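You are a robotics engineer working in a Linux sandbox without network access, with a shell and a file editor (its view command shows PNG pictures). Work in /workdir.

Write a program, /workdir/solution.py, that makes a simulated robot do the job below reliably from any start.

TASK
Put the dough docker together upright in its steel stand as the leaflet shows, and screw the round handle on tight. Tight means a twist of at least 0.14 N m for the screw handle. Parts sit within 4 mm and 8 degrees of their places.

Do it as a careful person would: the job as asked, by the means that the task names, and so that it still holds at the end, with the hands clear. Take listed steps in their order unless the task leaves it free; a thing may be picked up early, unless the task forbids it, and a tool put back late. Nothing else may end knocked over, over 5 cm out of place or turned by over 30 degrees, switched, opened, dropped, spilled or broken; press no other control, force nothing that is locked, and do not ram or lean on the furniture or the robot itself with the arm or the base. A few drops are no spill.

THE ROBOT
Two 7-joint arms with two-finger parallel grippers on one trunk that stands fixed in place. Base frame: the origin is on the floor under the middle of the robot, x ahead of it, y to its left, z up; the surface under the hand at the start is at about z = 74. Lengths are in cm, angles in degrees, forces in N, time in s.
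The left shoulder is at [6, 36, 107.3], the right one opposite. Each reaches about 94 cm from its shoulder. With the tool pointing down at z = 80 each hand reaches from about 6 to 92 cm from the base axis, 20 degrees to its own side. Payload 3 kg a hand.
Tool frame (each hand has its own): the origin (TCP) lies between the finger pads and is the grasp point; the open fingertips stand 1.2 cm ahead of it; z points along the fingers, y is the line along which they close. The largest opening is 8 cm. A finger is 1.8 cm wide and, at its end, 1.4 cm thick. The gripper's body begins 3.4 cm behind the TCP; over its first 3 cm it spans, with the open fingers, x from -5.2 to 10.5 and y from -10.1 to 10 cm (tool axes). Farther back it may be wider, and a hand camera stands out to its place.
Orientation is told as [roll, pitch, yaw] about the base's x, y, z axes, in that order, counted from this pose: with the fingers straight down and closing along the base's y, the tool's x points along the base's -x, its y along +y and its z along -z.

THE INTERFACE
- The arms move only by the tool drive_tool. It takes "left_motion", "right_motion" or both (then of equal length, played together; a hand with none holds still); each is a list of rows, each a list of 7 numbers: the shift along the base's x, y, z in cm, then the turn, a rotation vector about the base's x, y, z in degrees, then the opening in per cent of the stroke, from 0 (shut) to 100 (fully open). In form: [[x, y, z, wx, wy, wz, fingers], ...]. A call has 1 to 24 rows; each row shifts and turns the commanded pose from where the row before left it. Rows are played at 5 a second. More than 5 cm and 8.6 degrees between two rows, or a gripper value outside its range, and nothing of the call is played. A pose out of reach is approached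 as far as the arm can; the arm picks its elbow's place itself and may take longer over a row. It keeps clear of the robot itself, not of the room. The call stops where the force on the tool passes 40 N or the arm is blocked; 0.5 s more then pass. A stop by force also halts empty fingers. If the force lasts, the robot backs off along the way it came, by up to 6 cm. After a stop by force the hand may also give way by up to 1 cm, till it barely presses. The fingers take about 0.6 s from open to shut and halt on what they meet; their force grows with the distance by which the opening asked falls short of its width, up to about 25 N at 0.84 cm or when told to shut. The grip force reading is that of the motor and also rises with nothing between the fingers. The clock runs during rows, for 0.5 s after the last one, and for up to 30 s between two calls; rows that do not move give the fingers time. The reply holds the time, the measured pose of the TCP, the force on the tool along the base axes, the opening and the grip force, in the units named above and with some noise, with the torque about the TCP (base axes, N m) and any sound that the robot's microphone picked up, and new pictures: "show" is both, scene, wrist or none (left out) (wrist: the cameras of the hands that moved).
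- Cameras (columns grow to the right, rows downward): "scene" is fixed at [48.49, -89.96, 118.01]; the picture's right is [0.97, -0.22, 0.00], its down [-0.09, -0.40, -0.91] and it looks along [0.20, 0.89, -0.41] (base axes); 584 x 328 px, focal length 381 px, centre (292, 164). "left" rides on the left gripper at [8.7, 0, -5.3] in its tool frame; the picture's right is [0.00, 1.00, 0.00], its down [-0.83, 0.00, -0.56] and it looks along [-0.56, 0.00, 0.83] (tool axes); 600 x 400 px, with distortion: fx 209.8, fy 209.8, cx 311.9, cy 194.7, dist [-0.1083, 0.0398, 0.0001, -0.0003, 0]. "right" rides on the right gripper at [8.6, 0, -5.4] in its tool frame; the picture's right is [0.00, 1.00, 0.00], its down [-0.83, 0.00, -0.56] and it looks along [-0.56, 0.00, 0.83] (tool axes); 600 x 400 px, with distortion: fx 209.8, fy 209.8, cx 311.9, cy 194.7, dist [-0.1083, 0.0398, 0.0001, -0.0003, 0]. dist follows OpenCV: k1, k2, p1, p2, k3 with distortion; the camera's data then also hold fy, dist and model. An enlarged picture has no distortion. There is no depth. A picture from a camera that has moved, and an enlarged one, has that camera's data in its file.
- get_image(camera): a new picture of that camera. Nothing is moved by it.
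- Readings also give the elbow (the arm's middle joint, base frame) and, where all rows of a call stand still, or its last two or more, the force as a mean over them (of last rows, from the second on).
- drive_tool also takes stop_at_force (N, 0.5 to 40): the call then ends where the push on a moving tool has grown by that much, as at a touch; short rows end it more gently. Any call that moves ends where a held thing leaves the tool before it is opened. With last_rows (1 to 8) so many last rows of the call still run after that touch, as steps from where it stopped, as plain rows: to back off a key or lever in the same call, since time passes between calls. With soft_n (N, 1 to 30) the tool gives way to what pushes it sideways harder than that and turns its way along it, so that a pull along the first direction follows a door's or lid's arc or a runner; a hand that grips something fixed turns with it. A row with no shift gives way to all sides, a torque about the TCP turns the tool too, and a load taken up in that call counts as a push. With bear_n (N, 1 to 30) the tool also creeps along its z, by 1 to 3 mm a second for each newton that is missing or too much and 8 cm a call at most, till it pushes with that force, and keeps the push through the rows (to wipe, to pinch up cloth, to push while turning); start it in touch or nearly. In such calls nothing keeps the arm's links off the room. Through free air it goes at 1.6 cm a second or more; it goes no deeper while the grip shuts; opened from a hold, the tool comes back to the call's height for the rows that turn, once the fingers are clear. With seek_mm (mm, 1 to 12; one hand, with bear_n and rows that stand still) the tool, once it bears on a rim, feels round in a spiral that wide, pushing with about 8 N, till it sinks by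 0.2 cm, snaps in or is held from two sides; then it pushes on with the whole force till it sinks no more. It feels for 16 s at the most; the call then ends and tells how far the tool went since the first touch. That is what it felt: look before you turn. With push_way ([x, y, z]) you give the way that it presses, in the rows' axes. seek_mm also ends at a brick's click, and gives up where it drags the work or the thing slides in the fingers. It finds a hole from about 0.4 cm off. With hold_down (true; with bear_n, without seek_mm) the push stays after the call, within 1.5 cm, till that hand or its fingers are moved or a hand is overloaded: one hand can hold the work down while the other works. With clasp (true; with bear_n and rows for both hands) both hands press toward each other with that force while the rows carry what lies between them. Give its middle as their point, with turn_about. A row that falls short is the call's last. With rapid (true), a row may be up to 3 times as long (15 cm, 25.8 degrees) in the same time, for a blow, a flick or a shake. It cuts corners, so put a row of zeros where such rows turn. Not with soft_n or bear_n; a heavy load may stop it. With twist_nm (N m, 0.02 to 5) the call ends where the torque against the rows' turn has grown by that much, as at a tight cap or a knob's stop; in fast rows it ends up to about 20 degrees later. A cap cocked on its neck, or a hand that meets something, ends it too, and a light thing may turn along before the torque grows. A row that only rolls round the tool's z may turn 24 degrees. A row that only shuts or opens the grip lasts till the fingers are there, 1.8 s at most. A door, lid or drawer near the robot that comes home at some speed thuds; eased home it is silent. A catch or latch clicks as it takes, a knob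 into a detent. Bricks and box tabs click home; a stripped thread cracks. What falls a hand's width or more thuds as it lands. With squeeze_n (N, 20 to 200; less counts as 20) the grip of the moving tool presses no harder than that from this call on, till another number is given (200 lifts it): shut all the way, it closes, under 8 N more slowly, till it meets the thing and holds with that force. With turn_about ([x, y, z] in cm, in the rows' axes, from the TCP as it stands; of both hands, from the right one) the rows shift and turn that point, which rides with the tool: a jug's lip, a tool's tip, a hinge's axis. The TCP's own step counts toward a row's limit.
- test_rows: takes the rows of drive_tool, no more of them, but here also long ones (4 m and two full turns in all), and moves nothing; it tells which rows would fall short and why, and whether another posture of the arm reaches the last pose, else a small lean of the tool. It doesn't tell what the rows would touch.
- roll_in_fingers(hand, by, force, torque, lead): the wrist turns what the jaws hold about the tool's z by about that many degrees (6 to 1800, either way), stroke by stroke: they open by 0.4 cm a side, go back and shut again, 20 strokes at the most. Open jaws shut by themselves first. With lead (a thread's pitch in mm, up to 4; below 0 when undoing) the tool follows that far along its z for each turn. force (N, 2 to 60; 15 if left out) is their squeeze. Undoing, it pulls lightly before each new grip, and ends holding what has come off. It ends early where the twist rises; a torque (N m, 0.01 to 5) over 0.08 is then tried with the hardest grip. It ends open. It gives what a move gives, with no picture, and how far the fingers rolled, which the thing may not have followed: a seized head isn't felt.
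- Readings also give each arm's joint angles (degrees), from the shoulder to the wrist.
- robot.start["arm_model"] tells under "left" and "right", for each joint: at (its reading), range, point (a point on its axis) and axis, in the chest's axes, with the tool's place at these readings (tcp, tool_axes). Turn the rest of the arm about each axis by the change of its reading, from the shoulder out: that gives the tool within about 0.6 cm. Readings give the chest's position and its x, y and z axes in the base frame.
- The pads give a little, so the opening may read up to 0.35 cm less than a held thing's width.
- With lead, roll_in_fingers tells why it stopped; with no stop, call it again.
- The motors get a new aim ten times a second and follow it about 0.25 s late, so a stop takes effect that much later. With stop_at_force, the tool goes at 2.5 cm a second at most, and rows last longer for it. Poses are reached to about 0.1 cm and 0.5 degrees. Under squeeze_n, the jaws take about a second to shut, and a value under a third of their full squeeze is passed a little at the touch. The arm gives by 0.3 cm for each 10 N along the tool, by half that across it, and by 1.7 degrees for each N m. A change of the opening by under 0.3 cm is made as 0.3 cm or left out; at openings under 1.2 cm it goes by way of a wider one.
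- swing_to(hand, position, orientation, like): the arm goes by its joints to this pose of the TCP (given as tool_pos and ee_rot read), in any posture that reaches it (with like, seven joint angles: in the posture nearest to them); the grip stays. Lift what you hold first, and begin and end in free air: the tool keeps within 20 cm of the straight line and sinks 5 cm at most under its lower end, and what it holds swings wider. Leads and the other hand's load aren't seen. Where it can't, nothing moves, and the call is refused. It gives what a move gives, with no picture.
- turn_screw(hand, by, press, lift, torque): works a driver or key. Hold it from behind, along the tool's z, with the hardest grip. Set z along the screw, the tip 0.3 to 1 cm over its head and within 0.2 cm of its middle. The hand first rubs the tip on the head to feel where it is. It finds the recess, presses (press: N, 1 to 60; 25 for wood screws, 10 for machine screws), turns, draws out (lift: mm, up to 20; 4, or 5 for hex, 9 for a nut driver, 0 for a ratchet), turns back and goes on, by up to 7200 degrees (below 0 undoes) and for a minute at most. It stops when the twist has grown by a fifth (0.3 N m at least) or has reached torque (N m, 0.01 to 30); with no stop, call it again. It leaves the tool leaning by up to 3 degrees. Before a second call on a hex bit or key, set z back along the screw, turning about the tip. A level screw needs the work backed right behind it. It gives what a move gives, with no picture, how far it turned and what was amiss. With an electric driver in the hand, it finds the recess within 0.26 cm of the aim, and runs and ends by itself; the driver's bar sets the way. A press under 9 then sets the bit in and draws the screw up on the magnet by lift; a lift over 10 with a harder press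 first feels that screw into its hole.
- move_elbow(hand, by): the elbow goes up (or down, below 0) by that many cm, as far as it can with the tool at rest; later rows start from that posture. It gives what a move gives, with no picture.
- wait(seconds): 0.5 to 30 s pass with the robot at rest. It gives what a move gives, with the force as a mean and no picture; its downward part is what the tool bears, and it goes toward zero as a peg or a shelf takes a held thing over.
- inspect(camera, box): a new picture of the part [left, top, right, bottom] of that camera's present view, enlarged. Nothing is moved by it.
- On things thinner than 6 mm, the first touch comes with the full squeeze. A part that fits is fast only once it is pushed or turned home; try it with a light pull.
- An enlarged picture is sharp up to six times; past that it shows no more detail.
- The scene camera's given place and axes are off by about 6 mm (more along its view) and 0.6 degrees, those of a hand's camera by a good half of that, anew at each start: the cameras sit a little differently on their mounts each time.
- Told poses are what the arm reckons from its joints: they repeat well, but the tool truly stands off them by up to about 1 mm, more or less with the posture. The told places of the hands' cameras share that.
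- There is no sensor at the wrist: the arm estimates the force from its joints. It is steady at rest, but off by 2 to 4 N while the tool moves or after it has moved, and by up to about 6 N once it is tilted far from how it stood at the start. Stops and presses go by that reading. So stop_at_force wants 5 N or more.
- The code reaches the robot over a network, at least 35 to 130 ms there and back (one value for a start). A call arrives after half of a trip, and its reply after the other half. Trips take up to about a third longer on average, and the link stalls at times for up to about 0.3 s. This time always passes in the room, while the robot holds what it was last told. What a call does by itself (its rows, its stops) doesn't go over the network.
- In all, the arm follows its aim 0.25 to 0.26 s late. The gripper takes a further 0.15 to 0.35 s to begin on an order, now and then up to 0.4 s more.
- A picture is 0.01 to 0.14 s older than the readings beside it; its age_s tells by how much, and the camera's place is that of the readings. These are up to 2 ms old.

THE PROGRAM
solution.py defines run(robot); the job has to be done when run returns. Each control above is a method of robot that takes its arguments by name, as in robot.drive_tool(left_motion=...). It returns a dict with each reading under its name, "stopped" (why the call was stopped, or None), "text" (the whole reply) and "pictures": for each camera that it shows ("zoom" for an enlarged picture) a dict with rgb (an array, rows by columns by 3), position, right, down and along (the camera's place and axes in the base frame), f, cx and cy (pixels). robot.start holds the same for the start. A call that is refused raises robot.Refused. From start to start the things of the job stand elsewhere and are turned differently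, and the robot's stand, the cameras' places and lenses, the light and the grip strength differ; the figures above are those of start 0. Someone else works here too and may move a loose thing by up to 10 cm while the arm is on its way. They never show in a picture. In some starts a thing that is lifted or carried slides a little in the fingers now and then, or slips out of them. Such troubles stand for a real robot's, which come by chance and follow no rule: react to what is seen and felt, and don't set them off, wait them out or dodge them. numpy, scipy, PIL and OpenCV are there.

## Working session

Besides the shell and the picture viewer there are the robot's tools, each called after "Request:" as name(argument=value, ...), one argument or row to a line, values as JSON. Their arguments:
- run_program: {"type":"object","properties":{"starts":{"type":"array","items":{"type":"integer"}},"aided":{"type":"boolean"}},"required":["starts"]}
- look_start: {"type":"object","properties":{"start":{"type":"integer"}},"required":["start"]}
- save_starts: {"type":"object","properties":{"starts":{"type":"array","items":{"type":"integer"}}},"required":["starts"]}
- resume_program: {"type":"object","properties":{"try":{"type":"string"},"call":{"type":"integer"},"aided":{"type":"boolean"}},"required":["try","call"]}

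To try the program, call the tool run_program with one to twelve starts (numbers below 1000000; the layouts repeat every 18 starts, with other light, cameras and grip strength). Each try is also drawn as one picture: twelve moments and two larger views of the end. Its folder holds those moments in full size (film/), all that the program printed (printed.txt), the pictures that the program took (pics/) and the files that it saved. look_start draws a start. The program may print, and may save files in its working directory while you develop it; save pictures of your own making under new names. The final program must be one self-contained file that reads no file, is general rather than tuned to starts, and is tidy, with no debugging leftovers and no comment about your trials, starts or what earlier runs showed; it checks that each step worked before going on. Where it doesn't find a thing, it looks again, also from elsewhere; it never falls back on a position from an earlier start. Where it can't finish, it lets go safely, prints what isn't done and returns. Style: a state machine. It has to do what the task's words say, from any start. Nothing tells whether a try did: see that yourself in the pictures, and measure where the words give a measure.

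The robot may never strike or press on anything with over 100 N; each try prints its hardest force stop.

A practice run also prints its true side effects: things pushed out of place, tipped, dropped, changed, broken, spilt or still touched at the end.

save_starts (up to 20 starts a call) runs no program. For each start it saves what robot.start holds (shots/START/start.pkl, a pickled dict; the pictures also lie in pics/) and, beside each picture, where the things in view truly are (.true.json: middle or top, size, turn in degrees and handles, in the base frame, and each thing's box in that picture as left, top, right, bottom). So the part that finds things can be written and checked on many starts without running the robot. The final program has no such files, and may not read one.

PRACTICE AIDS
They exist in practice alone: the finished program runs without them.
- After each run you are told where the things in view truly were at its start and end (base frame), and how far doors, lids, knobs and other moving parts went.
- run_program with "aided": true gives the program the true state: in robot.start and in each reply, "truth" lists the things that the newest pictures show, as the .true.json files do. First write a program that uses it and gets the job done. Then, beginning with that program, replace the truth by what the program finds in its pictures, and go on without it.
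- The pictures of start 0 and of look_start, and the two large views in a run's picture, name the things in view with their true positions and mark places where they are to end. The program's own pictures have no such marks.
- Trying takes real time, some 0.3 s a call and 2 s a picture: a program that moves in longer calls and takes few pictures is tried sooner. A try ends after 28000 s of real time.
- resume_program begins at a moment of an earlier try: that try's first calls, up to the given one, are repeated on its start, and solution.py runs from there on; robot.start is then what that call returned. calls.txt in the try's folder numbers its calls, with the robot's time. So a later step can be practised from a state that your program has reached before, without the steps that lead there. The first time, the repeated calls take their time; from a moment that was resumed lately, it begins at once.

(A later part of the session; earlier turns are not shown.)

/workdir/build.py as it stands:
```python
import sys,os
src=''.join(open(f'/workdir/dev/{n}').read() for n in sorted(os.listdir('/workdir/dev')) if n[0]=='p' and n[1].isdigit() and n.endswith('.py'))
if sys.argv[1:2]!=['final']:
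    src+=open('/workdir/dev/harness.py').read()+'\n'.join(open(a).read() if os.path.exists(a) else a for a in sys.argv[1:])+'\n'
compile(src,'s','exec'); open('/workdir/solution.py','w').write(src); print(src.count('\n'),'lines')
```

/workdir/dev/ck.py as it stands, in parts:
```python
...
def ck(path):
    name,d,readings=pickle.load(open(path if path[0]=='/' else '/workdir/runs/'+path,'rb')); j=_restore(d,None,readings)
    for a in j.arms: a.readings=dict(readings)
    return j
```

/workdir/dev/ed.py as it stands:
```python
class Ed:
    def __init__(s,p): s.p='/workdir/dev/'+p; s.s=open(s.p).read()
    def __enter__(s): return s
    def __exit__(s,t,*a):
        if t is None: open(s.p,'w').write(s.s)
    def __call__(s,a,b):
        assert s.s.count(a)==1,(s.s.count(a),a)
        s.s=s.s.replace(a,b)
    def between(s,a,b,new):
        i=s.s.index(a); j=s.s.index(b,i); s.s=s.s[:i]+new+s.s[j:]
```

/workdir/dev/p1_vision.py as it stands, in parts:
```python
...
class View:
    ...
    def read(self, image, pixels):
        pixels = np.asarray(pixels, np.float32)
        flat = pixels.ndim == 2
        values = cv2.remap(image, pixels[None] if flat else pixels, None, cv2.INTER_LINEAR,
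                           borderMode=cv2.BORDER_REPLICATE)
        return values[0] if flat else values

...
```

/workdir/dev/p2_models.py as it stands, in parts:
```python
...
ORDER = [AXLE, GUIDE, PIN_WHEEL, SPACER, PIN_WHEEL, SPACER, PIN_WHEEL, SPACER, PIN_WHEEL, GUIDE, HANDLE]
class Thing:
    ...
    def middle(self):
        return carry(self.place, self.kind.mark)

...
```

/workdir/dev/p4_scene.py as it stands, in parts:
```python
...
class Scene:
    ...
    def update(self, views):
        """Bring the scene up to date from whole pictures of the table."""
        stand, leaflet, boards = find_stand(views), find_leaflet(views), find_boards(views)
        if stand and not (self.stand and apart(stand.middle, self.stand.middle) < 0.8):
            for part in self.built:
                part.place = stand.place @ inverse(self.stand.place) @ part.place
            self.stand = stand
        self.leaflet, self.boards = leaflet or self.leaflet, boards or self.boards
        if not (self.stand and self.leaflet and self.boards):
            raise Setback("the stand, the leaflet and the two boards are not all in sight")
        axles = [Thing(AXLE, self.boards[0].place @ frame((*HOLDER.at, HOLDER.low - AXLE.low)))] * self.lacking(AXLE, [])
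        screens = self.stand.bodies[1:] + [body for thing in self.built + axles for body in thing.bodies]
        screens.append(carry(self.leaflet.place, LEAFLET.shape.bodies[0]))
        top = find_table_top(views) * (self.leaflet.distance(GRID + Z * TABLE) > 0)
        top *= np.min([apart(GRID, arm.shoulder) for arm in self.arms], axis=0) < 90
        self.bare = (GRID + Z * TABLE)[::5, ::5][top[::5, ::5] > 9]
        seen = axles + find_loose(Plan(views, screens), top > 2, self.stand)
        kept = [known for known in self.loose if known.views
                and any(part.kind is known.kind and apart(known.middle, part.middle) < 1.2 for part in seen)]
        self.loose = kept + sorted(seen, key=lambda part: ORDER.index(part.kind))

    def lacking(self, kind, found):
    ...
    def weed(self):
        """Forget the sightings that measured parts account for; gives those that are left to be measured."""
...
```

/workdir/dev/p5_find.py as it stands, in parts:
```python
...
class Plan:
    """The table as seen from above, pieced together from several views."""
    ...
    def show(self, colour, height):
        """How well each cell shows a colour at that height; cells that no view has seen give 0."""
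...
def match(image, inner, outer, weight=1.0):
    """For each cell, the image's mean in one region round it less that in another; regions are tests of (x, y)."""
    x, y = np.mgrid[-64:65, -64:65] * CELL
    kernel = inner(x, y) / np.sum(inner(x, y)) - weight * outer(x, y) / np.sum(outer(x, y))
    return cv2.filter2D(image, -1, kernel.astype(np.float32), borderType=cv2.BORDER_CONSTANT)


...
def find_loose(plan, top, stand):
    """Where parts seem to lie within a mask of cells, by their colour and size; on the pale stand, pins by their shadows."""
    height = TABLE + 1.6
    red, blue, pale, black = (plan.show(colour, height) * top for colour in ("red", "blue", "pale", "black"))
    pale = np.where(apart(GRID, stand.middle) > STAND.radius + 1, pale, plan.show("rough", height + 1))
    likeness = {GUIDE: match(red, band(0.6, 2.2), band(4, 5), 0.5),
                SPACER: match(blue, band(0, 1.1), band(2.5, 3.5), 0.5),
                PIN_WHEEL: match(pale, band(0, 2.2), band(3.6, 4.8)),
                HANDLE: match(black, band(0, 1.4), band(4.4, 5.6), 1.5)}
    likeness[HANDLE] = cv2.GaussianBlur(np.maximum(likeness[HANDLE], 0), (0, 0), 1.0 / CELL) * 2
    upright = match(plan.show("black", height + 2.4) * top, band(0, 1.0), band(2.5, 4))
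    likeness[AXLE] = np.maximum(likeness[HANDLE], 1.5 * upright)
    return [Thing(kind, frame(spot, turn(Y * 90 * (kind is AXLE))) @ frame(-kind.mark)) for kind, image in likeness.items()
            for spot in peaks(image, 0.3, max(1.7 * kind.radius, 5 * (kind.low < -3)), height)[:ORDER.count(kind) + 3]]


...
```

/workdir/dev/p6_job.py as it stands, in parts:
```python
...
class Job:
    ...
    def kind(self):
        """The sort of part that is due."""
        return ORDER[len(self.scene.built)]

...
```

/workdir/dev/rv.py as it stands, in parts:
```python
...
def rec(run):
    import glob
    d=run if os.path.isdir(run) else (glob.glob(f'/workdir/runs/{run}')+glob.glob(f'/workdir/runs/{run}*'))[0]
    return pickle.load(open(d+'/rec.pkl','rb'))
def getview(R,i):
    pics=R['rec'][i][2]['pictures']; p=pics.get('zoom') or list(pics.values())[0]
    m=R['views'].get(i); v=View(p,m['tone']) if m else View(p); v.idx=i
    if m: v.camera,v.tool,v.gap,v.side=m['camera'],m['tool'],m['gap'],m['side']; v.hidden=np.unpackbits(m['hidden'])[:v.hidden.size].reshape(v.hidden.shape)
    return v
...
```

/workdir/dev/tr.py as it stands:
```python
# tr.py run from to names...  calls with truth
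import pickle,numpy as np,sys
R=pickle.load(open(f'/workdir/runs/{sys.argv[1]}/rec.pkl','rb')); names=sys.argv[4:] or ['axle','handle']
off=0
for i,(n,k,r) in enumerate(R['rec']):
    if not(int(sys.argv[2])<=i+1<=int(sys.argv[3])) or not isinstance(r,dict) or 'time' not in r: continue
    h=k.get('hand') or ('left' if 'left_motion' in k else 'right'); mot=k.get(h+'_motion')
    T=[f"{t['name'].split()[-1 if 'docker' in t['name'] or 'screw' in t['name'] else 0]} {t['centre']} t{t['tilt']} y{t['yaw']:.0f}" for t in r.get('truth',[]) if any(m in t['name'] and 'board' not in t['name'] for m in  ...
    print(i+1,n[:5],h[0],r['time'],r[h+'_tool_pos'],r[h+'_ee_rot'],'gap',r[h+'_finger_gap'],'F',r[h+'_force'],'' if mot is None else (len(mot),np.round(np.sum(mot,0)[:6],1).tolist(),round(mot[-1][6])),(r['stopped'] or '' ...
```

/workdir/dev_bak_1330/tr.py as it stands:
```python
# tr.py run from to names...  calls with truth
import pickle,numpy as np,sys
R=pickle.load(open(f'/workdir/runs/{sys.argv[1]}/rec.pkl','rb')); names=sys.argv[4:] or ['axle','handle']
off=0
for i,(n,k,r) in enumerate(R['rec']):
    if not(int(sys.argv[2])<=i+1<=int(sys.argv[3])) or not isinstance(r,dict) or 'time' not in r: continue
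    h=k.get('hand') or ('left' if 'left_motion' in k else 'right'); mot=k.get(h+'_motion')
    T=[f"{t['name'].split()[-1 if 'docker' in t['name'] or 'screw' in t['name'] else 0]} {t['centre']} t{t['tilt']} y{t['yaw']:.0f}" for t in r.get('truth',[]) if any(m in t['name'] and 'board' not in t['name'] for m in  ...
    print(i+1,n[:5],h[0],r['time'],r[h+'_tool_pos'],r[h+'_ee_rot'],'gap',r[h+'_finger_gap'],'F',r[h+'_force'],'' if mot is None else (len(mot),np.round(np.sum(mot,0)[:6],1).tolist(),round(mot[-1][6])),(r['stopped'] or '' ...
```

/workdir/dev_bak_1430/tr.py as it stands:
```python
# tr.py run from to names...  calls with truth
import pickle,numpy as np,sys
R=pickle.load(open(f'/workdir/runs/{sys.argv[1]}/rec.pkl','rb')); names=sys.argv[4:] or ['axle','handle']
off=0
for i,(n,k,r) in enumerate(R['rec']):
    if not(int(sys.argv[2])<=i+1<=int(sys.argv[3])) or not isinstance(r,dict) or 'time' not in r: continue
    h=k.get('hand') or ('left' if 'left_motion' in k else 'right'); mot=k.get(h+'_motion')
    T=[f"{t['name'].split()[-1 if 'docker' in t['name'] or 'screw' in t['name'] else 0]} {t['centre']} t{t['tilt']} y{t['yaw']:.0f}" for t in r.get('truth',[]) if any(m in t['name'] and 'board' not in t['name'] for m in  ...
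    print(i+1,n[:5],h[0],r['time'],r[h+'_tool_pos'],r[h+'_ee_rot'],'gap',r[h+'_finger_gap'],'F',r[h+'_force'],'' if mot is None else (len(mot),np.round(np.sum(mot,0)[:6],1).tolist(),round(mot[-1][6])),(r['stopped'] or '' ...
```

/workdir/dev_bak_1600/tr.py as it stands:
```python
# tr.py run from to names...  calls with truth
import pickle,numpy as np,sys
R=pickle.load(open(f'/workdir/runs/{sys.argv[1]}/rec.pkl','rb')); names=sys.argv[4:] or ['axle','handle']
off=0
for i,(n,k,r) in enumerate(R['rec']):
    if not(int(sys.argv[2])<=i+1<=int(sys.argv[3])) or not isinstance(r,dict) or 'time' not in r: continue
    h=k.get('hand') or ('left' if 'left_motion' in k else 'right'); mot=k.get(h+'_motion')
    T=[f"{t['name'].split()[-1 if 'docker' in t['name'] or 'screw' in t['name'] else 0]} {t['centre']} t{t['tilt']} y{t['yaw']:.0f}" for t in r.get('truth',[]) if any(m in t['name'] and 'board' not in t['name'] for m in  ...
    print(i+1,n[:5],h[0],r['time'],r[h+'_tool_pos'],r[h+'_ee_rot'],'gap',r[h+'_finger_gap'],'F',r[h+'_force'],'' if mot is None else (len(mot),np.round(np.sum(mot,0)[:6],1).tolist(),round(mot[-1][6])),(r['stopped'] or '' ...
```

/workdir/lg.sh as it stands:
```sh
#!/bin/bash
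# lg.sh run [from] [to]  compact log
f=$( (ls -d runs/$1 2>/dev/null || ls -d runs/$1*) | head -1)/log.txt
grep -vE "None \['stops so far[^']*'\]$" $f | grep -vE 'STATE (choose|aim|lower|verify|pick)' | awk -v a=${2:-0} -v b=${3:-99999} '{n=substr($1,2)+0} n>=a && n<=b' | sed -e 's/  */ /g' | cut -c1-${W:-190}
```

View /tmp/m.png

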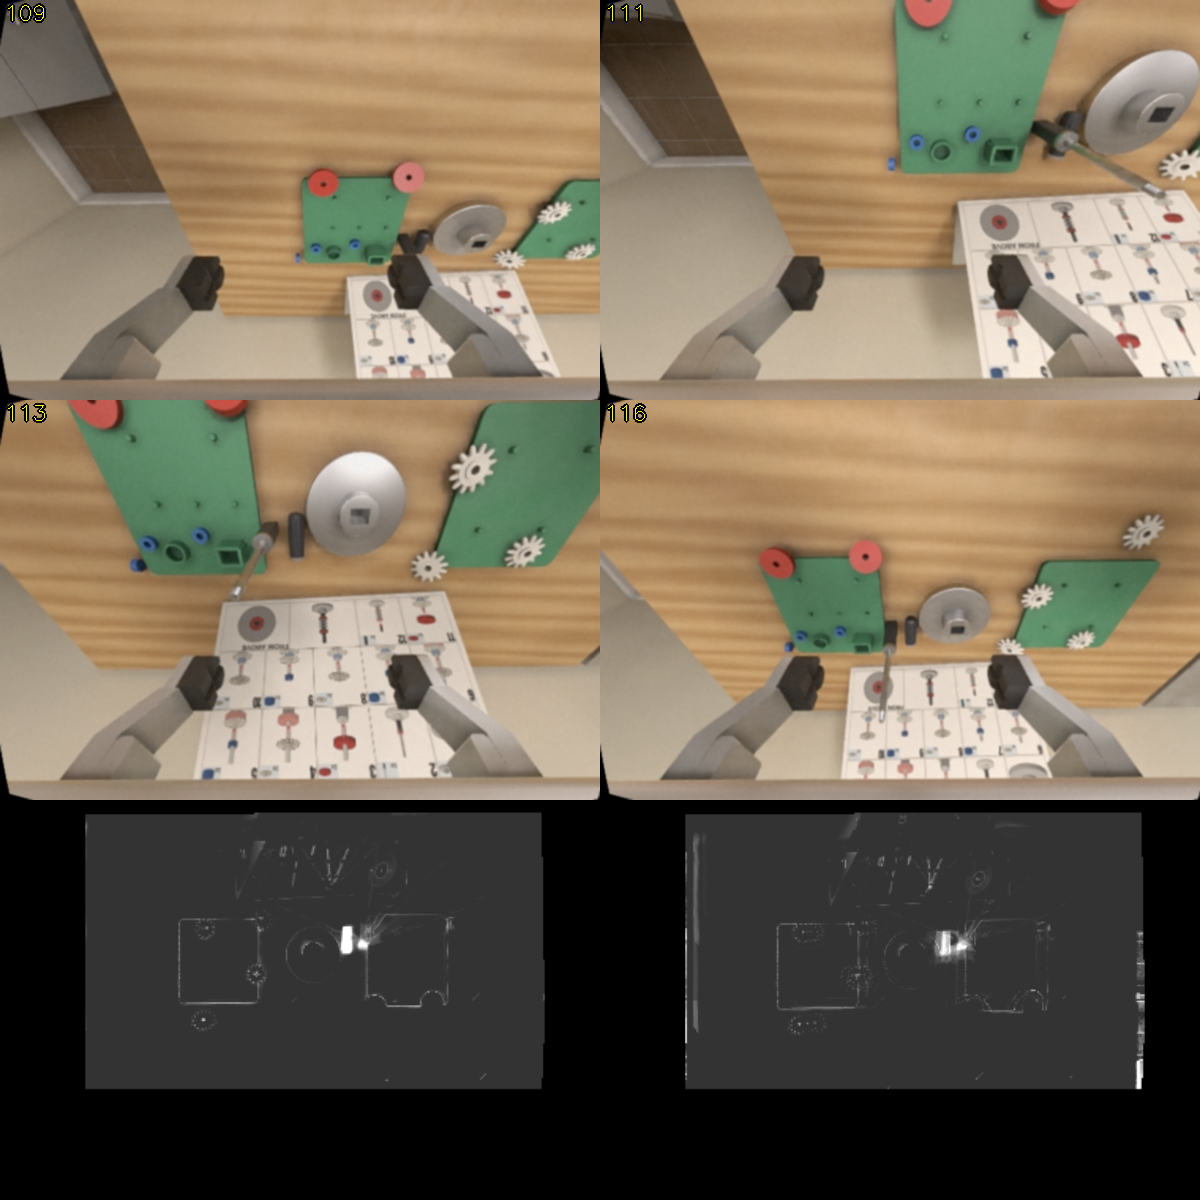

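```bash
cd /workdir && export OMP_NUM_THREADS=1 OPENBLAS_NUM_THREADS=1; cat > /tmp/e.py <<'EOF'
exec(open('/workdir/dev/ed.py').read())
with Ed('p4_scene.py') as e:
    e('''        self.loose = kept + sorted(seen, key=lambda part: ORDER.index(part.kind))
''','''        if kept:
            seen = axles + find_loose(Plan(views, screens + [body for part in kept for body in part.bodies]), top > 2, self.stand)
        self.loose = kept + sorted(seen, key=lambda part: ORDER.index(part.kind))
''')
with Ed('p5_find.py') as e:
    e('''match(plan.show("black", height + 2.4) * top, band''','''match(np.minimum(plan.show("black", height + 2.4), black), band''')
EOF
python3 /tmp/e.py; cat dev/ck.py; cat dev/s_drop.py; ls runs/023_start69/ck* | head -5; cat > /tmp/a.py <<'EOF'
exec(open('/workdir/dev/rv.py').read().split("if __name__")[0])
exec(open('/workdir/dev/ck.py').read().split("if __name__")[0])
EOF
```

```text
exec(open('/workdir/dev/rv.py').read().split("if __name__")[0])
_KINDS=list(KINDS.values())
_h=open('/workdir/dev/harness.py').read()
exec(_h[_h.index('def _restore'):_h.index('def _wrap_state')].replace("j.retry = getattr(j, j.retry)","j.retry = None; j.scene.__dict__.setdefault('newest',None)"))
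def ck(path):
    name,d,readings=pickle.load(open(path if path[0]=='/' else '/workdir/runs/'+path,'rb')); j=_restore(d,None,readings)
    for a in j.arms: a.readings=dict(readings)
    return j
def DROP(job, kind, rng):
    if job.picks > 1 or job.setbacks: return None
    u = rng.random()
    if kind is AXLE: return ('rows', rng.integers(12, 30)) if u < .7 else None
    return ('disc', rng.uniform(4, 6)) if u < .25 else ('rows', rng.integers(6, 36)) if u < .4 else None
runs/023_start69/ck_0083.pkl
runs/023_start69/ck_0091.pkl
runs/023_start69/ck_0094.pkl
runs/023_start69/ck_0136.pkl
runs/023_start69/ck_0141.pkl
```

```bash
cd /workdir && export OMP_NUM_THREADS=1 OPENBLAS_NUM_THREADS=1; cat > /tmp/a.py <<'EOF'
exec(open('/workdir/dev/ck.py').read())
j=ck('023_start69/ck_0094.pkl'); R=rec('023_start69'); idx=[i for i in R['views'] if 96<i<118]
views=[getview(R,i) for i in idx]
j.scene.update(views)
print([(t.kind.name,t.middle[:2].round(1).tolist(),bool(t.views)) for t in j.scene.loose])
print([(t.kind.name,t.middle[:2].round(1).tolist(),bool(t.views)) for t in j.scene.weed()])
EOF
python3 /tmp/a.py
```

```text
[('guide wheel', [52.6, -33.6], True), ('guide wheel', [51.8, -19.0], True), ('pin wheel', [70.9, 23.8], True), ('pin wheel', [59.5, 10.9], True), ('pin wheel', [48.3, 24.4], True), ('pin wheel', [73.5, 9.7], True), ('spacer', [69.2, -34.8], True), ('spacer', [68.0, -26.4], True), ('spacer', [73.4, -39.0], True), ('handle', [68.6, -12.0], True), ('axle', [70.6, -22.1], False), ('axle', [67.2, -16.0], False), ('pin wheel', [91.6, 15.2], False), ('pin wheel', [68.0, -9.6], False), ('handle', [67.6, -16.4], False)]
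[('axle', [70.6, -22.1], False), ('axle', [67.2, -16.0], False)]
```

```bash
cd /workdir && cat > dev/s_axle.py <<'EOF'
def DROP(job, kind, rng):
    if job.picks > 1 or job.setbacks: return None
    return ('rows', rng.integers(6, 24))
STOP_AT = lambda job, name: name == 'choose' and len(job.scene.built) == 1
EOF
python3 build.py dev/s_axle.py
```

```text
1875 lines
```

Request:
run_program(
  starts=[18,19,21,22,24,26,28,30],
  aided=true,
)

```text
start 18: the program ran to its end; ended at 188 s after 161 calls; force stops 0; side effects: none; picture: runs/024_start18/film.png
truly, at the start (base frame, cm): docker axle middle [76.4, -26.9, 85.0], turned -92.0 degrees; guide wheel middle [57.4, -31.8, 75.6], turned 12.0 degrees; pin wheel middle [78.4, 15.0, 75.9], turned 12.0 degrees; spacer middle [77.9, -31.2, 75.7], turned 56.0 degrees; pin wheel middle [53.1, 22.6, 74.7], turned 158.0 degrees; spacer middle [77.2, -39.8, 75.7], turned 6.0 degrees; pin wheel middle [68.9, 12.9, 75.9], turned 16.0 degrees; spacer middle [80.9, -24.3, 75.7], turned 114.0 degrees; pin wheel middle [68.5, 22.2, 75.9], turned 51.0 degrees; guide wheel middle [48.5, -40.6, 74.5], turned -44.0 degrees; screw handle middle [63.0, -16.5, 75.2], turned -116.0 degrees; axle board middle [69.2, -32.2, 76.1], turned -92.0 degrees; pin wheel board middle [68.5, 15.5, 75.0], turned -90.0 degrees; docker stand middle [69.5, -8.5, 76.6], turned -90.0 degrees
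truly, at the end (base frame, cm): docker axle middle [69.5, -8.5, 84.8], turned -91.0 degrees; guide wheel middle [57.4, -31.8, 75.6], turned 12.0 degrees; pin wheel middle [78.4, 15.0, 75.9], turned 12.0 degrees; spacer middle [77.9, -31.2, 75.7], turned 56.0 degrees; pin wheel middle [53.1, 22.6, 74.7], turned 158.0 degrees; spacer middle [77.2, -39.8, 75.7], turned 6.0 degrees; pin wheel middle [68.9, 12.9, 75.9], turned 16.0 degrees; spacer middle [80.9, -24.3, 75.7], turned 114.0 degrees; pin wheel middle [68.5, 22.2, 75.9], turned 51.0 degrees; guide wheel middle [48.5, -40.6, 74.5], turned -44.0 degrees; screw handle middle [63.0, -16.5, 75.2], turned -116.0 degrees; docker stand middle [69.5, -8.5, 76.6], turned -90.0 degrees; pin wheel board middle [68.5, 15.5, 75.0], turned -90.0 degrees; docker leaflet middle [95.6, -8.1, 87.3], turned -89.0 degrees; sprinkles middle [48.5, 69.5, 77.3], turned 0.0 degrees; axle board middle [69.2, -32.2, 76.1], turned -92.0 degrees
Setback: the axle slipped out of the fingers.
Step 1: the axle is in place.

start 19: the program ran to its end; ended at 595 s after 457 calls; force stops 0; side effects: none; picture: runs/024_start19/film.png
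truly, at the start (base frame, cm): docker axle middle [70.5, -22.0, 85.0], turned -90.0 degrees; guide wheel middle [53.4, -24.1, 75.7], turned 81.0 degrees; pin wheel middle [58.8, 10.9, 75.9], turned -139.0 degrees; spacer middle [61.2, -16.8, 75.2], turned -36.0 degrees; pin wheel middle [48.3, 26.1, 74.7], turned 23.0 degrees; spacer middle [61.7, -38.2, 75.1], turned -164.0 degrees; pin wheel middle [68.3, 10.7, 75.9], turned 136.0 degrees; spacer middle [77.9, -33.9, 74.5], turned 56.0 degrees; pin wheel middle [64.1, 23.8, 75.9], turned 146.0 degrees; guide wheel middle [55.1, -36.3, 75.7], turned 104.0 degrees; screw handle middle [64.8, -29.5, 76.4], turned -74.0 degrees; axle board middle [63.5, -27.5, 76.1], turned -90.0 degrees; pin wheel board middle [62.7, 19.8, 75.0], turned -90.0 degrees; docker stand middle [64.5, -3.5, 76.6], turned -90.0 degrees; docker leaflet middle [90.9, -8.2, 87.3], turned -91.0 degrees
truly, at the end (base frame, cm): docker axle middle [64.5, -3.4, 84.8], turned -90.0 degrees; guide wheel middle [53.4, -24.1, 75.7], turned 81.0 degrees; pin wheel middle [58.8, 10.8, 75.9], turned -140.0 degrees; spacer middle [61.2, -16.8, 75.2], turned -36.0 degrees; pin wheel middle [48.3, 26.1, 74.7], turned 23.0 degrees; spacer middle [61.7, -38.2, 75.1], turned -164.0 degrees; pin wheel middle [68.3, 10.7, 75.9], turned 136.0 degrees; spacer middle [77.9, -33.9, 74.5], turned 56.0 degrees; pin wheel middle [64.1, 23.8, 75.9], turned 146.0 degrees; guide wheel middle [55.1, -36.3, 75.7], turned 104.0 degrees; screw handle middle [64.8, -29.5, 76.4], turned -74.0 degrees; docker stand middle [64.5, -3.5, 76.6], turned -90.0 degrees; docker leaflet middle [90.9, -8.2, 87.3], turned -91.0 degrees; pin wheel board middle [62.7, 19.8, 75.0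], turned -90.0 degrees; axle board middle [63.5, -27.5, 76.1], turned -90.0 degrees
Setback: the axle slipped out of the fingers.
Setback: the axle slipped out of the fingers.
Setback: the axle is not where it was.
Setback: no axle is in sight and within reach.
Setback: the axle is not where it was.
Setback: no axle is in sight and within reach.
Setback: the axle is not where it was.
Step 1: the axle is in place.

start 21: the program ran to its end; ended at 711 s after 705 calls; force stops 0; side effects: none; picture: runs/024_start21/film.png
truly, at the start (base frame, cm): docker axle middle [75.9, -28.3, 85.0], turned -92.0 degrees; guide wheel middle [79.3, -42.0, 75.7], turned 152.0 degrees; pin wheel middle [65.0, 10.2, 75.9], turned -43.0 degrees; spacer middle [64.4, -34.2, 75.7], turned -101.0 degrees; pin wheel middle [64.8, 30.7, 74.7], turned -124.0 degrees; spacer middle [80.0, -25.6, 75.7], turned 25.0 degrees; pin wheel middle [79.1, 11.5, 75.4], turned -161.0 degrees; spacer middle [71.3, -38.7, 75.7], turned -56.0 degrees; pin wheel middle [71.3, 21.7, 75.9], turned -89.0 degrees; guide wheel middle [59.5, -39.8, 75.7], turned -165.0 degrees; screw handle middle [71.1, -33.2, 76.4], turned 111.0 degrees; docker stand middle [69.5, -8.5, 76.6], turned -90.0 degrees; pin wheel board middle [67.4, 17.1, 75.0], turned -89.0 degrees; axle board middle [68.8, -33.6, 76.1], turned -92.0 degrees
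truly, at the end (base frame, cm): docker axle middle [51.6, -2.4, 83.8], turned -86.0 degrees; guide wheel middle [79.3, -42.0, 75.7], turned 152.0 degrees; pin wheel middle [65.0, 10.2, 75.9], turned -43.0 degrees; spacer middle [64.4, -34.2, 75.7], turned -101.0 degrees; pin wheel middle [64.8, 30.7, 74.7], turned -124.0 degrees; spacer middle [80.0, -25.6, 75.7], turned 25.0 degrees; pin wheel middle [79.1, 11.5, 75.4], turned -161.0 degrees; spacer middle [71.3, -38.7, 75.7], turned -56.0 degrees; pin wheel middle [71.3, 21.7, 75.9], turned -89.0 degrees; guide wheel middle [59.5, -39.8, 75.7], turned -165.0 degrees; screw handle middle [70.9, -33.3, 76.4], turned -162.0 degrees; axle board middle [68.8, -33.6, 76.1], turned -92.0 degrees; pin wheel board middle [67.4, 17.1, 75.0], turned -89.0 degrees; sprinkles middle [48.5, 69.5, 77.3], turned 0.0 degrees
Setback: the axle slipped out of the fingers.
Setback: the axle does not find its way in.
Setback: the axle does not find its way in.
Setback: the axle does not find its way in.
Setback: the axle does not find its way in.
Setback: the axle does not find its way in.
Setback: the axle does not find its way in.
Setback: the axle does not find its way in.
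Setback: the axle does not find its way in.
Setback: the axle does not find its way in.
Not done: axle, guide wheel, pin wheel, spacer, pin wheel, spacer, pin wheel, spacer, pin wheel, guide wheel, handle.

start 22: the program ran to its end; ended at 417 s after 328 calls; force stops 0; side effects: none; picture: runs/024_start22/film.png
truly, at the start (base frame, cm): docker axle middle [70.5, -22.0, 85.0], turned -90.0 degrees; guide wheel middle [66.5, -37.2, 75.7], turned -178.0 degrees; pin wheel middle [57.5, 16.1, 75.9], turned -81.0 degrees; spacer middle [65.4, -21.0, 75.7], turned 59.0 degrees; pin wheel middle [48.3, 27.0, 74.7], turned 89.0 degrees; spacer middle [58.5, -22.8, 75.7], turned 105.0 degrees; pin wheel middle [74.0, 16.4, 75.9], turned 159.0 degrees; spacer middle [74.0, -35.5, 75.7], turned -21.0 degrees; pin wheel middle [63.1, 30.5, 75.9], turned -37.0 degrees; guide wheel middle [45.5, -31.6, 74.5], turned 164.0 degrees; screw handle middle [59.8, -33.2, 76.4], turned 36.0 degrees; axle board middle [63.5, -27.5, 76.1], turned -90.0 degrees; pin wheel board middle [62.6, 22.0, 75.0], turned -81.0 degrees; docker stand middle [64.5, -3.5, 76.6], turned -90.0 degrees
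truly, at the end (base frame, cm): docker axle middle [65.3, 10.7, 75.6], turned -141.0 degrees; guide wheel middle [66.5, -37.2, 75.7], turned -178.0 degrees; pin wheel middle [57.5, 16.1, 75.9], turned -81.0 degrees; spacer middle [65.4, -21.0, 75.7], turned 59.0 degrees; pin wheel middle [48.3, 27.0, 74.7], turned 89.0 degrees; spacer middle [58.5, -22.8, 75.7], turned 105.0 degrees; pin wheel middle [75.7, 16.4, 75.1], turned 173.0 degrees; spacer middle [74.0, -35.5, 75.7], turned -21.0 degrees; pin wheel middle [63.1, 30.5, 75.9], turned -37.0 degrees; guide wheel middle [45.5, -31.6, 74.5], turned 164.0 degrees; screw handle middle [60.0, -33.4, 76.4], turned -49.0 degrees; axle board middle [63.5, -27.5, 76.1], turned -90.0 degrees; pin wheel board middle [62.6, 22.0, 75.0], turned -81.0 degrees
Setback: the axle slipped out of the fingers.
Setback: no axle is in sight and within reach.
Setback: no axle is in sight and within reach.
Setback: no axle is in sight and within reach.
Setback: no axle is in sight and within reach.
Setback: no axle is in sight and within reach.
Setback: no axle is in sight and within reach.
Setback: no axle is in sight and within reach.
Setback: no axle is in sight and within reach.
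Setback: no axle is in sight and within reach.
Not done: axle, guide wheel, pin wheel, spacer, pin wheel, spacer, pin wheel, spacer, pin wheel, guide wheel, handle.

start 24: the program ran to its end; ended at 214 s after 181 calls; force stops 0; side effects: none; picture: runs/024_start24/film.png
truly, at the start (base frame, cm): docker axle middle [75.0, -22.4, 85.0], turned -88.0 degrees; guide wheel middle [56.9, -23.0, 75.7], turned -13.0 degrees; pin wheel middle [66.4, 13.3, 75.9], turned 100.0 degrees; spacer middle [64.3, -26.0, 75.7], turned 150.0 degrees; pin wheel middle [63.8, 33.0, 75.0], turned -51.0 degrees; spacer middle [81.0, -21.1, 74.5], turned 81.0 degrees; pin wheel middle [76.8, 16.8, 75.9], turned 176.0 degrees; spacer middle [80.6, -25.3, 74.5], turned 29.0 degrees; pin wheel middle [78.0, 29.0, 75.9], turned -47.0 degrees; guide wheel middle [61.3, -36.2, 75.7], turned -139.0 degrees; screw handle middle [76.2, -36.7, 76.4], turned 116.0 degrees; docker stand middle [69.5, -3.5, 76.6], turned -90.0 degrees; axle board middle [68.1, -28.1, 76.1], turned -88.0 degrees; pin wheel board middle [69.1, 21.6, 75.0], turned -85.0 degrees
truly, at the end (base frame, cm): docker axle middle [69.5, -3.5, 84.8], turned -90.0 degrees; guide wheel middle [56.9, -23.0, 75.7], turned -13.0 degrees; pin wheel middle [66.4, 13.3, 75.9], turned 100.0 degrees; spacer middle [64.3, -26.0, 75.7], turned 150.0 degrees; pin wheel middle [63.8, 33.0, 75.0], turned -51.0 degrees; spacer middle [81.0, -21.1, 74.5], turned 81.0 degrees; pin wheel middle [76.8, 16.8, 75.9], turned 176.0 degrees; spacer middle [80.6, -25.3, 74.5], turned 29.0 degrees; pin wheel middle [78.0, 29.0, 75.9], turned -47.0 degrees; guide wheel middle [61.3, -36.2, 75.7], turned -139.0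 degrees; screw handle middle [76.2, -36.7, 76.4], turned 116.0 degrees; docker leaflet middle [95.2, -5.0, 87.3], turned -93.0 degrees; docker stand middle [69.5, -3.5, 76.6], turned -90.0 degrees; axle board middle [68.1, -28.1, 76.1], turned -88.0 degrees; pin wheel board middle [69.1, 21.6, 75.0], turned -85.0 degrees
Setback: the axle slipped out of the fingers.
Setback: the axle is not in its place.
Step 1: the axle is in place.

start 26: the program ran to its end; ended at 119 s after 104 calls; force stops 0; side effects: none; picture: runs/024_start26/film.png
truly, at the start (base frame, cm): docker axle middle [70.5, -27.0, 85.0], turned -90.0 degrees; guide wheel middle [60.4, -23.1, 75.7], turned 174.0 degrees; pin wheel middle [56.9, 9.3, 75.9], turned -85.0 degrees; spacer middle [66.0, -42.1, 75.7], turned 28.0 degrees; pin wheel middle [54.8, 23.9, 75.9], turned -76.0 degrees; spacer middle [66.0, -31.4, 75.7], turned -90.0 degrees; pin wheel middle [70.4, 10.5, 75.9], turned 135.0 degrees; spacer middle [52.4, -31.8, 75.7], turned 53.0 degrees; pin wheel middle [67.9, 26.2, 75.5], turned 179.0 degrees; guide wheel middle [51.4, -39.0, 75.5], turned 45.0 degrees; screw handle middle [58.9, -33.6, 76.4], turned -152.0 degrees; docker stand middle [64.5, -8.5, 76.6], turned -90.0 degrees; axle board middle [63.5, -32.5, 76.1], turned -90.0 degrees; pin wheel board middle [62.4, 14.8, 75.0], turned -85.0 degrees; docker leaflet middle [91.3, -6.1, 87.3], turned -90.0 degrees
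truly, at the end (base frame, cm): docker axle middle [64.5, -8.5, 84.8], turned -90.0 degrees; guide wheel middle [60.4, -23.1, 75.7], turned 174.0 degrees; pin wheel middle [56.9, 9.3, 75.9], turned -85.0 degrees; spacer middle [66.0, -42.1, 75.7], turned 28.0 degrees; pin wheel middle [54.8, 23.9, 75.9], turned -76.0 degrees; spacer middle [66.0, -31.4, 75.7], turned -90.0 degrees; pin wheel middle [70.4, 10.5, 75.9], turned 135.0 degrees; spacer middle [52.4, -31.8, 75.7], turned 53.0 degrees; pin wheel middle [67.9, 26.2, 75.5], turned 179.0 degrees; guide wheel middle [51.4, -39.0, 75.5], turned 45.0 degrees; screw handle middle [58.9, -33.6, 76.4], turned -152.0 degrees; pin wheel board middle [62.4, 14.8, 75.0], turned -85.0 degrees; docker stand middle [64.5, -8.5, 76.6], turned -90.0 degrees; docker leaflet middle [91.3, -6.1, 87.3], turned -90.0 degrees; sprinkles middle [43.5, 69.5, 77.3], turned 0.0 degrees
Setback: the axle slipped out of the fingers.
Step 1: the axle is in place.

start 28: the program ran to its end; ended at 167 s after 128 calls; force stops 0; side effects: none; picture: runs/024_start28/film.png
truly, at the start (base frame, cm): docker axle middle [70.5, -27.0, 85.0], turned -90.0 degrees; guide wheel middle [54.6, -22.8, 75.7], turned -108.0 degrees; pin wheel middle [58.3, 6.3, 75.9], turned 11.0 degrees; spacer middle [55.5, -30.2, 75.7], turned -121.0 degrees; pin wheel middle [55.0, 27.0, 75.1], turned -32.0 degrees; spacer middle [75.8, -39.4, 75.1], turned -145.0 degrees; pin wheel middle [69.0, 7.2, 75.9], turned 154.0 degrees; spacer middle [74.9, -32.6, 75.7], turned 10.0 degrees; pin wheel middle [68.5, 22.6, 75.9], turned -128.0 degrees; guide wheel middle [43.0, -40.2, 74.5], turned 147.0 degrees; screw handle middle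 [63.1, -40.7, 76.4], turned 53.0 degrees; pin wheel board middle [63.5, 15.5, 75.0], turned -90.0 degrees; axle board middle [63.5, -32.5, 76.1], turned -90.0 degrees; docker stand middle [64.5, -8.5, 76.6], turned -90.0 degrees
truly, at the end (base frame, cm): docker axle middle [64.5, -8.5, 84.8], turned -90.0 degrees; guide wheel middle [54.6, -22.8, 75.7], turned -108.0 degrees; pin wheel middle [58.3, 6.3, 75.9], turned 11.0 degrees; spacer middle [55.5, -30.2, 75.7], turned -121.0 degrees; pin wheel middle [55.0, 27.0, 75.1], turned -32.0 degrees; spacer middle [75.8, -39.4, 75.1], turned -145.0 degrees; pin wheel middle [69.0, 7.2, 75.9], turned 154.0 degrees; spacer middle [74.9, -32.6, 75.7], turned 10.0 degrees; pin wheel middle [68.5, 22.6, 75.9], turned -128.0 degrees; guide wheel middle [43.0, -40.2, 74.5], turned 147.0 degrees; screw handle middle [63.1, -40.7, 76.4], turned 53.0 degrees; pin wheel board middle [63.5, 15.5, 75.0], turned -90.0 degrees; docker stand middle [64.5, -8.5, 76.6], turned -90.0 degrees; docker leaflet middle [90.0, -8.5, 87.3], turned -90.0 degrees; sprinkles middle [43.5, 69.5, 77.3], turned 0.0 degrees; axle board middle [63.5, -32.5, 76.1], turned -90.0 degrees
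Setback: the right arm was stopped: dropped.
Step 1: the axle is in place.

start 30: the program ran to its end; ended at 196 s after 156 calls; force stops 0; side effects: none; picture: runs/024_start30/film.png
truly, at the start (base frame, cm): docker axle middle [78.8, -6.6, 85.0], turned -85.0 degrees; guide wheel middle [84.8, -21.8, 75.5], turned -27.0 degrees; pin wheel middle [62.3, 27.0, 75.9], turned -123.0 degrees; spacer middle [85.0, -9.1, 75.0], turned -94.0 degrees; pin wheel middle [64.6, 41.9, 75.9], turned 75.0 degrees; spacer middle [78.9, 1.1, 74.5], turned 125.0 degrees; pin wheel middle [82.6, 34.4, 75.9], turned -119.0 degrees; spacer middle [73.6, -22.5, 75.7], turned 19.0 degrees; pin wheel middle [80.9, 43.6, 75.9], turned 138.0 degrees; guide wheel middle [61.2, -22.9, 75.5], turned 82.0 degrees; screw handle middle [72.4, -9.1, 76.4], turned 58.0 degrees; axle board middle [72.3, -12.7, 76.1], turned -85.0 degrees; pin wheel board middle [72.8, 35.1, 75.0], turned -91.0 degrees; docker stand middle [74.5, 11.5, 76.6], turned -90.0 degrees
truly, at the end (base frame, cm): docker axle middle [74.5, 11.5, 84.8], turned -89.0 degrees; guide wheel middle [84.8, -21.8, 75.5], turned -27.0 degrees; pin wheel middle [62.3, 27.0, 75.9], turned -123.0 degrees; spacer middle [85.0, -9.1, 75.0], turned -94.0 degrees; pin wheel middle [64.6, 41.9, 75.9], turned 75.0 degrees; spacer middle [78.9, 1.1, 74.5], turned 125.0 degrees; pin wheel middle [82.6, 34.4, 75.9], turned -119.0 degrees; spacer middle [73.6, -22.5, 75.7], turned 19.0 degrees; pin wheel middle [80.9, 43.6, 75.9], turned 138.0 degrees; guide wheel middle [61.2, -22.9, 75.5], turned 82.0 degrees; screw handle middle [72.4, -9.1, 76.4], turned 58.0 degrees; docker stand middle [74.5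, 11.5, 76.6], turned -90.0 degrees; docker leaflet middle [100.4, 11.8, 87.3], turned -91.0 degrees; pin wheel board middle [72.8, 35.1, 75.0], turned -91.0 degrees; axle board middle [72.3, -12.7, 76.1], turned -85.0 degrees
Setback: the axle slipped out of the fingers.
Step 1: the axle is in place.
```

```bash
cd /workdir && f() { W=190 ./lg.sh $1 $2 $3 | grep -vE "move_elbow|swing_to|fixtures|views|loose|STATE (recover|measure|survey)|stop_at_force" | cut -c1-190; }; f 024_start21 85 230 | head -50; python3 dev/tr.py 024_start21 150 215 "docker axle" | awk 'NR%4==1' | cut -c1-200
```

```text
[85 t103] fit#12 axle [32, 34, 84] [ 75.98 -28.25 94.8 ] axis [-0.01 -0. 1. ] tilt 0.3 yaw -1.8 score 0.63 (0.1s)
[92 t112] DROPPED axle ('rows', np.int64(13)) [62.22 1.27 99.18 -0.4 0.2 14.5 ]
[93 t114] SETBACK the axle slipped out of the fingers
[119 t142] fit#13 axle [116, 118] [ 77.26 -27.63 94.22] axis [0.01 0.05 1. ] tilt 2.7 yaw -1.7 score 0.07 (0.1s)
[123 t145] fit#14 axle [120, 122] [ 76.7 -28.75 94.22] axis [0.01 0.02 1. ] tilt 1.6 yaw -1.8 score 0.09 (0.1s)
[129 t150] fit#15 axle [125, 128] [63.04 -0.85 93.5 ] axis [-0.01 -0.01 1. ] tilt 0.6 yaw 164.8 score 0.74 (0.6s)
[129 t150] fit#16 axle [125, 128] [63.02 -0.86 93.61] axis [-0. -0. 1.] tilt 0.3 yaw 164.9 score 0.76 (0.0s)
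[129 t150] plan axle right [63.03 -0.84 90.91 0.13 -0.24 29.92] held [ 0. 0. -2.7] tau 0 gap 2.8 cost 0.9 without [] (1.5s)
[132 t156] fit#17 axle [125, 128, 131] [63. -0.86 93.61] axis [-0. -0. 1.] tilt 0.3 yaw 165.1 score 0.77 (0.1s)
[144 t168] inhand#18 axle [143] [ 0.32 -0.06 -2.59] moved [ 0.28 -0.05 0.17] [-0.36 -1.73 2.63] scores [0.7 0.7 0.05 0.15 0.69 0.6 ] gap 0.97
[144 t168] mouth#19 [139, 142] [69.69 -8.26 73.9 ] axis [0. 0. 1.] tilt 0.0 yaw 0.1 score 0.64
[151 t175] probe axle (0, 0) sunk 0.52 of 4.73
[156 t179] probe axle (0.16, 0) sunk 0.56 of 4.73
[161 t184] probe axle (-0.16, 0) sunk 0.49 of 4.73
[166 t188] probe axle (0.08, 0.14) sunk 0.51 of 4.73
[171 t193] probe axle (-0.08, -0.14) sunk 0.52 of 4.73
[176 t197] probe axle (-0.08, 0.14) sunk 0.50 of 4.73
[179 t200] probe axle (0.08, -0.14) sunk 0.51 of 4.73
[183 t204] probe axle (0.32, 0) sunk 0.52 of 4.73
[188 t208] probe axle (-0.32, 0) sunk 0.49 of 4.73
[188 t208] SETBACK the axle does not find its way in
[217 t238] inhand#20 axle [216] [ 0.3 -0.05 -2.61] moved [-0.02 0. -0.03] [0.03 0.75 0.38] scores [0.67 0.67 0.12 0.12 0.68 0.52] gap 0.97
[217 t238] mouth#21 [212, 215] [69.68 -8.23 73.89] axis [0. 0. 1.] tilt 0.0 yaw -0.0 score 0.64
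[224 t246] probe axle (0, 0) sunk 0.42 of 4.66
[229 t250] probe axle (0.16, 0) sunk 0.47 of 4.66
150 drive r 173.8 [69.77, -8.05, 96.53] [-0.2, 2.4, 47.9] gap 0.97 F [-1.5, -0.6, -2.9] (1, [-0.1, 0.0, 0.0, 0.1, 0.2, -0.1], 0)   | axle [69.5, -8.3, 89.5] t2 y-73
154 drive r 177.4 [69.87, -7.99, 96.51] [-0.2, 2.3, 47.9] gap 0.97 F [-2.3, -0.2, -1.6] (1, [-0.0, -0.1, -0.0, -0.0, 0.0, -0.0], 0)   | axle [69.6, -8.3, 89.5] t2 y-72
158 drive r 181.1 [69.67, -8.21, 96.54] [-0.2, 2.3, 47.9] gap 0.97 F [-1.6, 1.4, -2.1] (1, [0.1, -0.0, 0.0, 0.4, -0.1, -0.0], 0)   | axle [69.5, -8.5, 89.5] t2 y-73
162 drive r 184.8 [69.77, -7.9, 96.47] [-0.2, 2.3, 47.9] gap 0.97 F [-2.4, 0.4, -1.8] (2, [0.1, 0.3, 0.5, -0.1, 0.1, -0.0], 0)   | axle [69.5, -8.2, 89.5] t2 y-72
166 drive r 188.3 [69.73, -7.93, 96.02] [-0.2, 2.2, 47.9] gap 0.97 F [-0.1, 0.8, 0.0] (3, [-0.1, -0.0, -4.8, -0.1, 0.1, 0.0], 0) stopped in row 1 (right hand): the force on the tool changed  | axle [6
170 drive r 191.6 [69.82, -8.16, 96.53] [-0.2, 2.3, 47.9] gap 0.97 F [-0.5, 0.4, -2.3] (1, [-0.0, 0.1, -0.1, 0.3, -0.1, -0.0], 0)   | axle [69.6, -8.5, 89.5] t2 y-72
174 drive r 195.2 [69.68, -7.97, 96.55] [-0.2, 2.3, 47.9] gap 0.97 F [-0.2, -1.9, -1.9] (1, [-0.0, 0.1, 0.0, -0.1, 0.1, 0.0], 0)   | axle [69.4, -8.3, 89.6] t3 y-72
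178 drive r 198.8 [69.89, -8.08, 96.54] [-0.2, 2.3, 47.9] gap 0.97 F [-1.3, 0.3, -1.6] (1, [0.0, -0.0, 0.0, -0.1, -0.0, 0.0], 0)   | axle [69.6, -8.4, 89.5] t3 y-72
182 drive r 202.5 [70.02, -7.8, 96.53] [-0.2, 2.3, 47.8] gap 0.97 F [-0.8, -0.3, -2.7] (1, [-0.0, -0.0, 0.0, 0.3, -0.1, -0.0], 0)   | axle [69.7, -8.1, 89.5] t3 y-72
186 drive r 206.2 [69.48, -8.26, 96.47] [-0.2, 2.2, 47.8] gap 0.97 F [-0.6, -0.1, -0.7] (1, [-0.0, -0.0, -0.1, 0.3, -0.1, 0.1], 0)   | axle [69.2, -8.6, 89.5] t3 y-72
190 drive r 212.0 [41.96, -35.98, 101.96] [0.0, 0.0, 0.3] gap 0.97 F [-0.2, -0.2, -1.3] (10, [-27.6, -27.7, 1.0, 1.0, -2.1, -47.8], 0)   | axle [41.8, -36.0, 95.0] t1 y-120
197 drive l 218.7 [45.91, 12.02, 101.97] [0.1, -0.3, 0.1] gap 7.96 F [1.0, 1.3, -0.1] (6, [-20.0, 2.0, 0.0, 0.0, 0.0, 0.0], 100)   | axle [41.7, -35.9, 95.0] t1 y-120
203 drive r 224.6 [66.0, -35.95, 101.99] [0.1, 0.4, -0.1] gap 0.97 F [-0.8, 0.3, -2.8] (7, [24.0, 0.0, 0.0, 0.0, 0.0, 0.0], 0)   | axle [65.8, -35.9, 95.0] t1 y-120
209 move_ r 230.2 [45.99, -12.0, 101.98] [0.3, 0.1, 0.2] gap 0.97 F [2.1, 0.1, -1.4]    | axle [45.8, -12.0, 95.0] t1 y-120
215 move_ r 238.3 [74.64, -19.93, 99.16] [-0.3, 2.3, 48.0] gap 0.97 F [-1.1, 0.4, -1.1]    | axle [74.4, -20.3, 92.2] t3 y-72
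```

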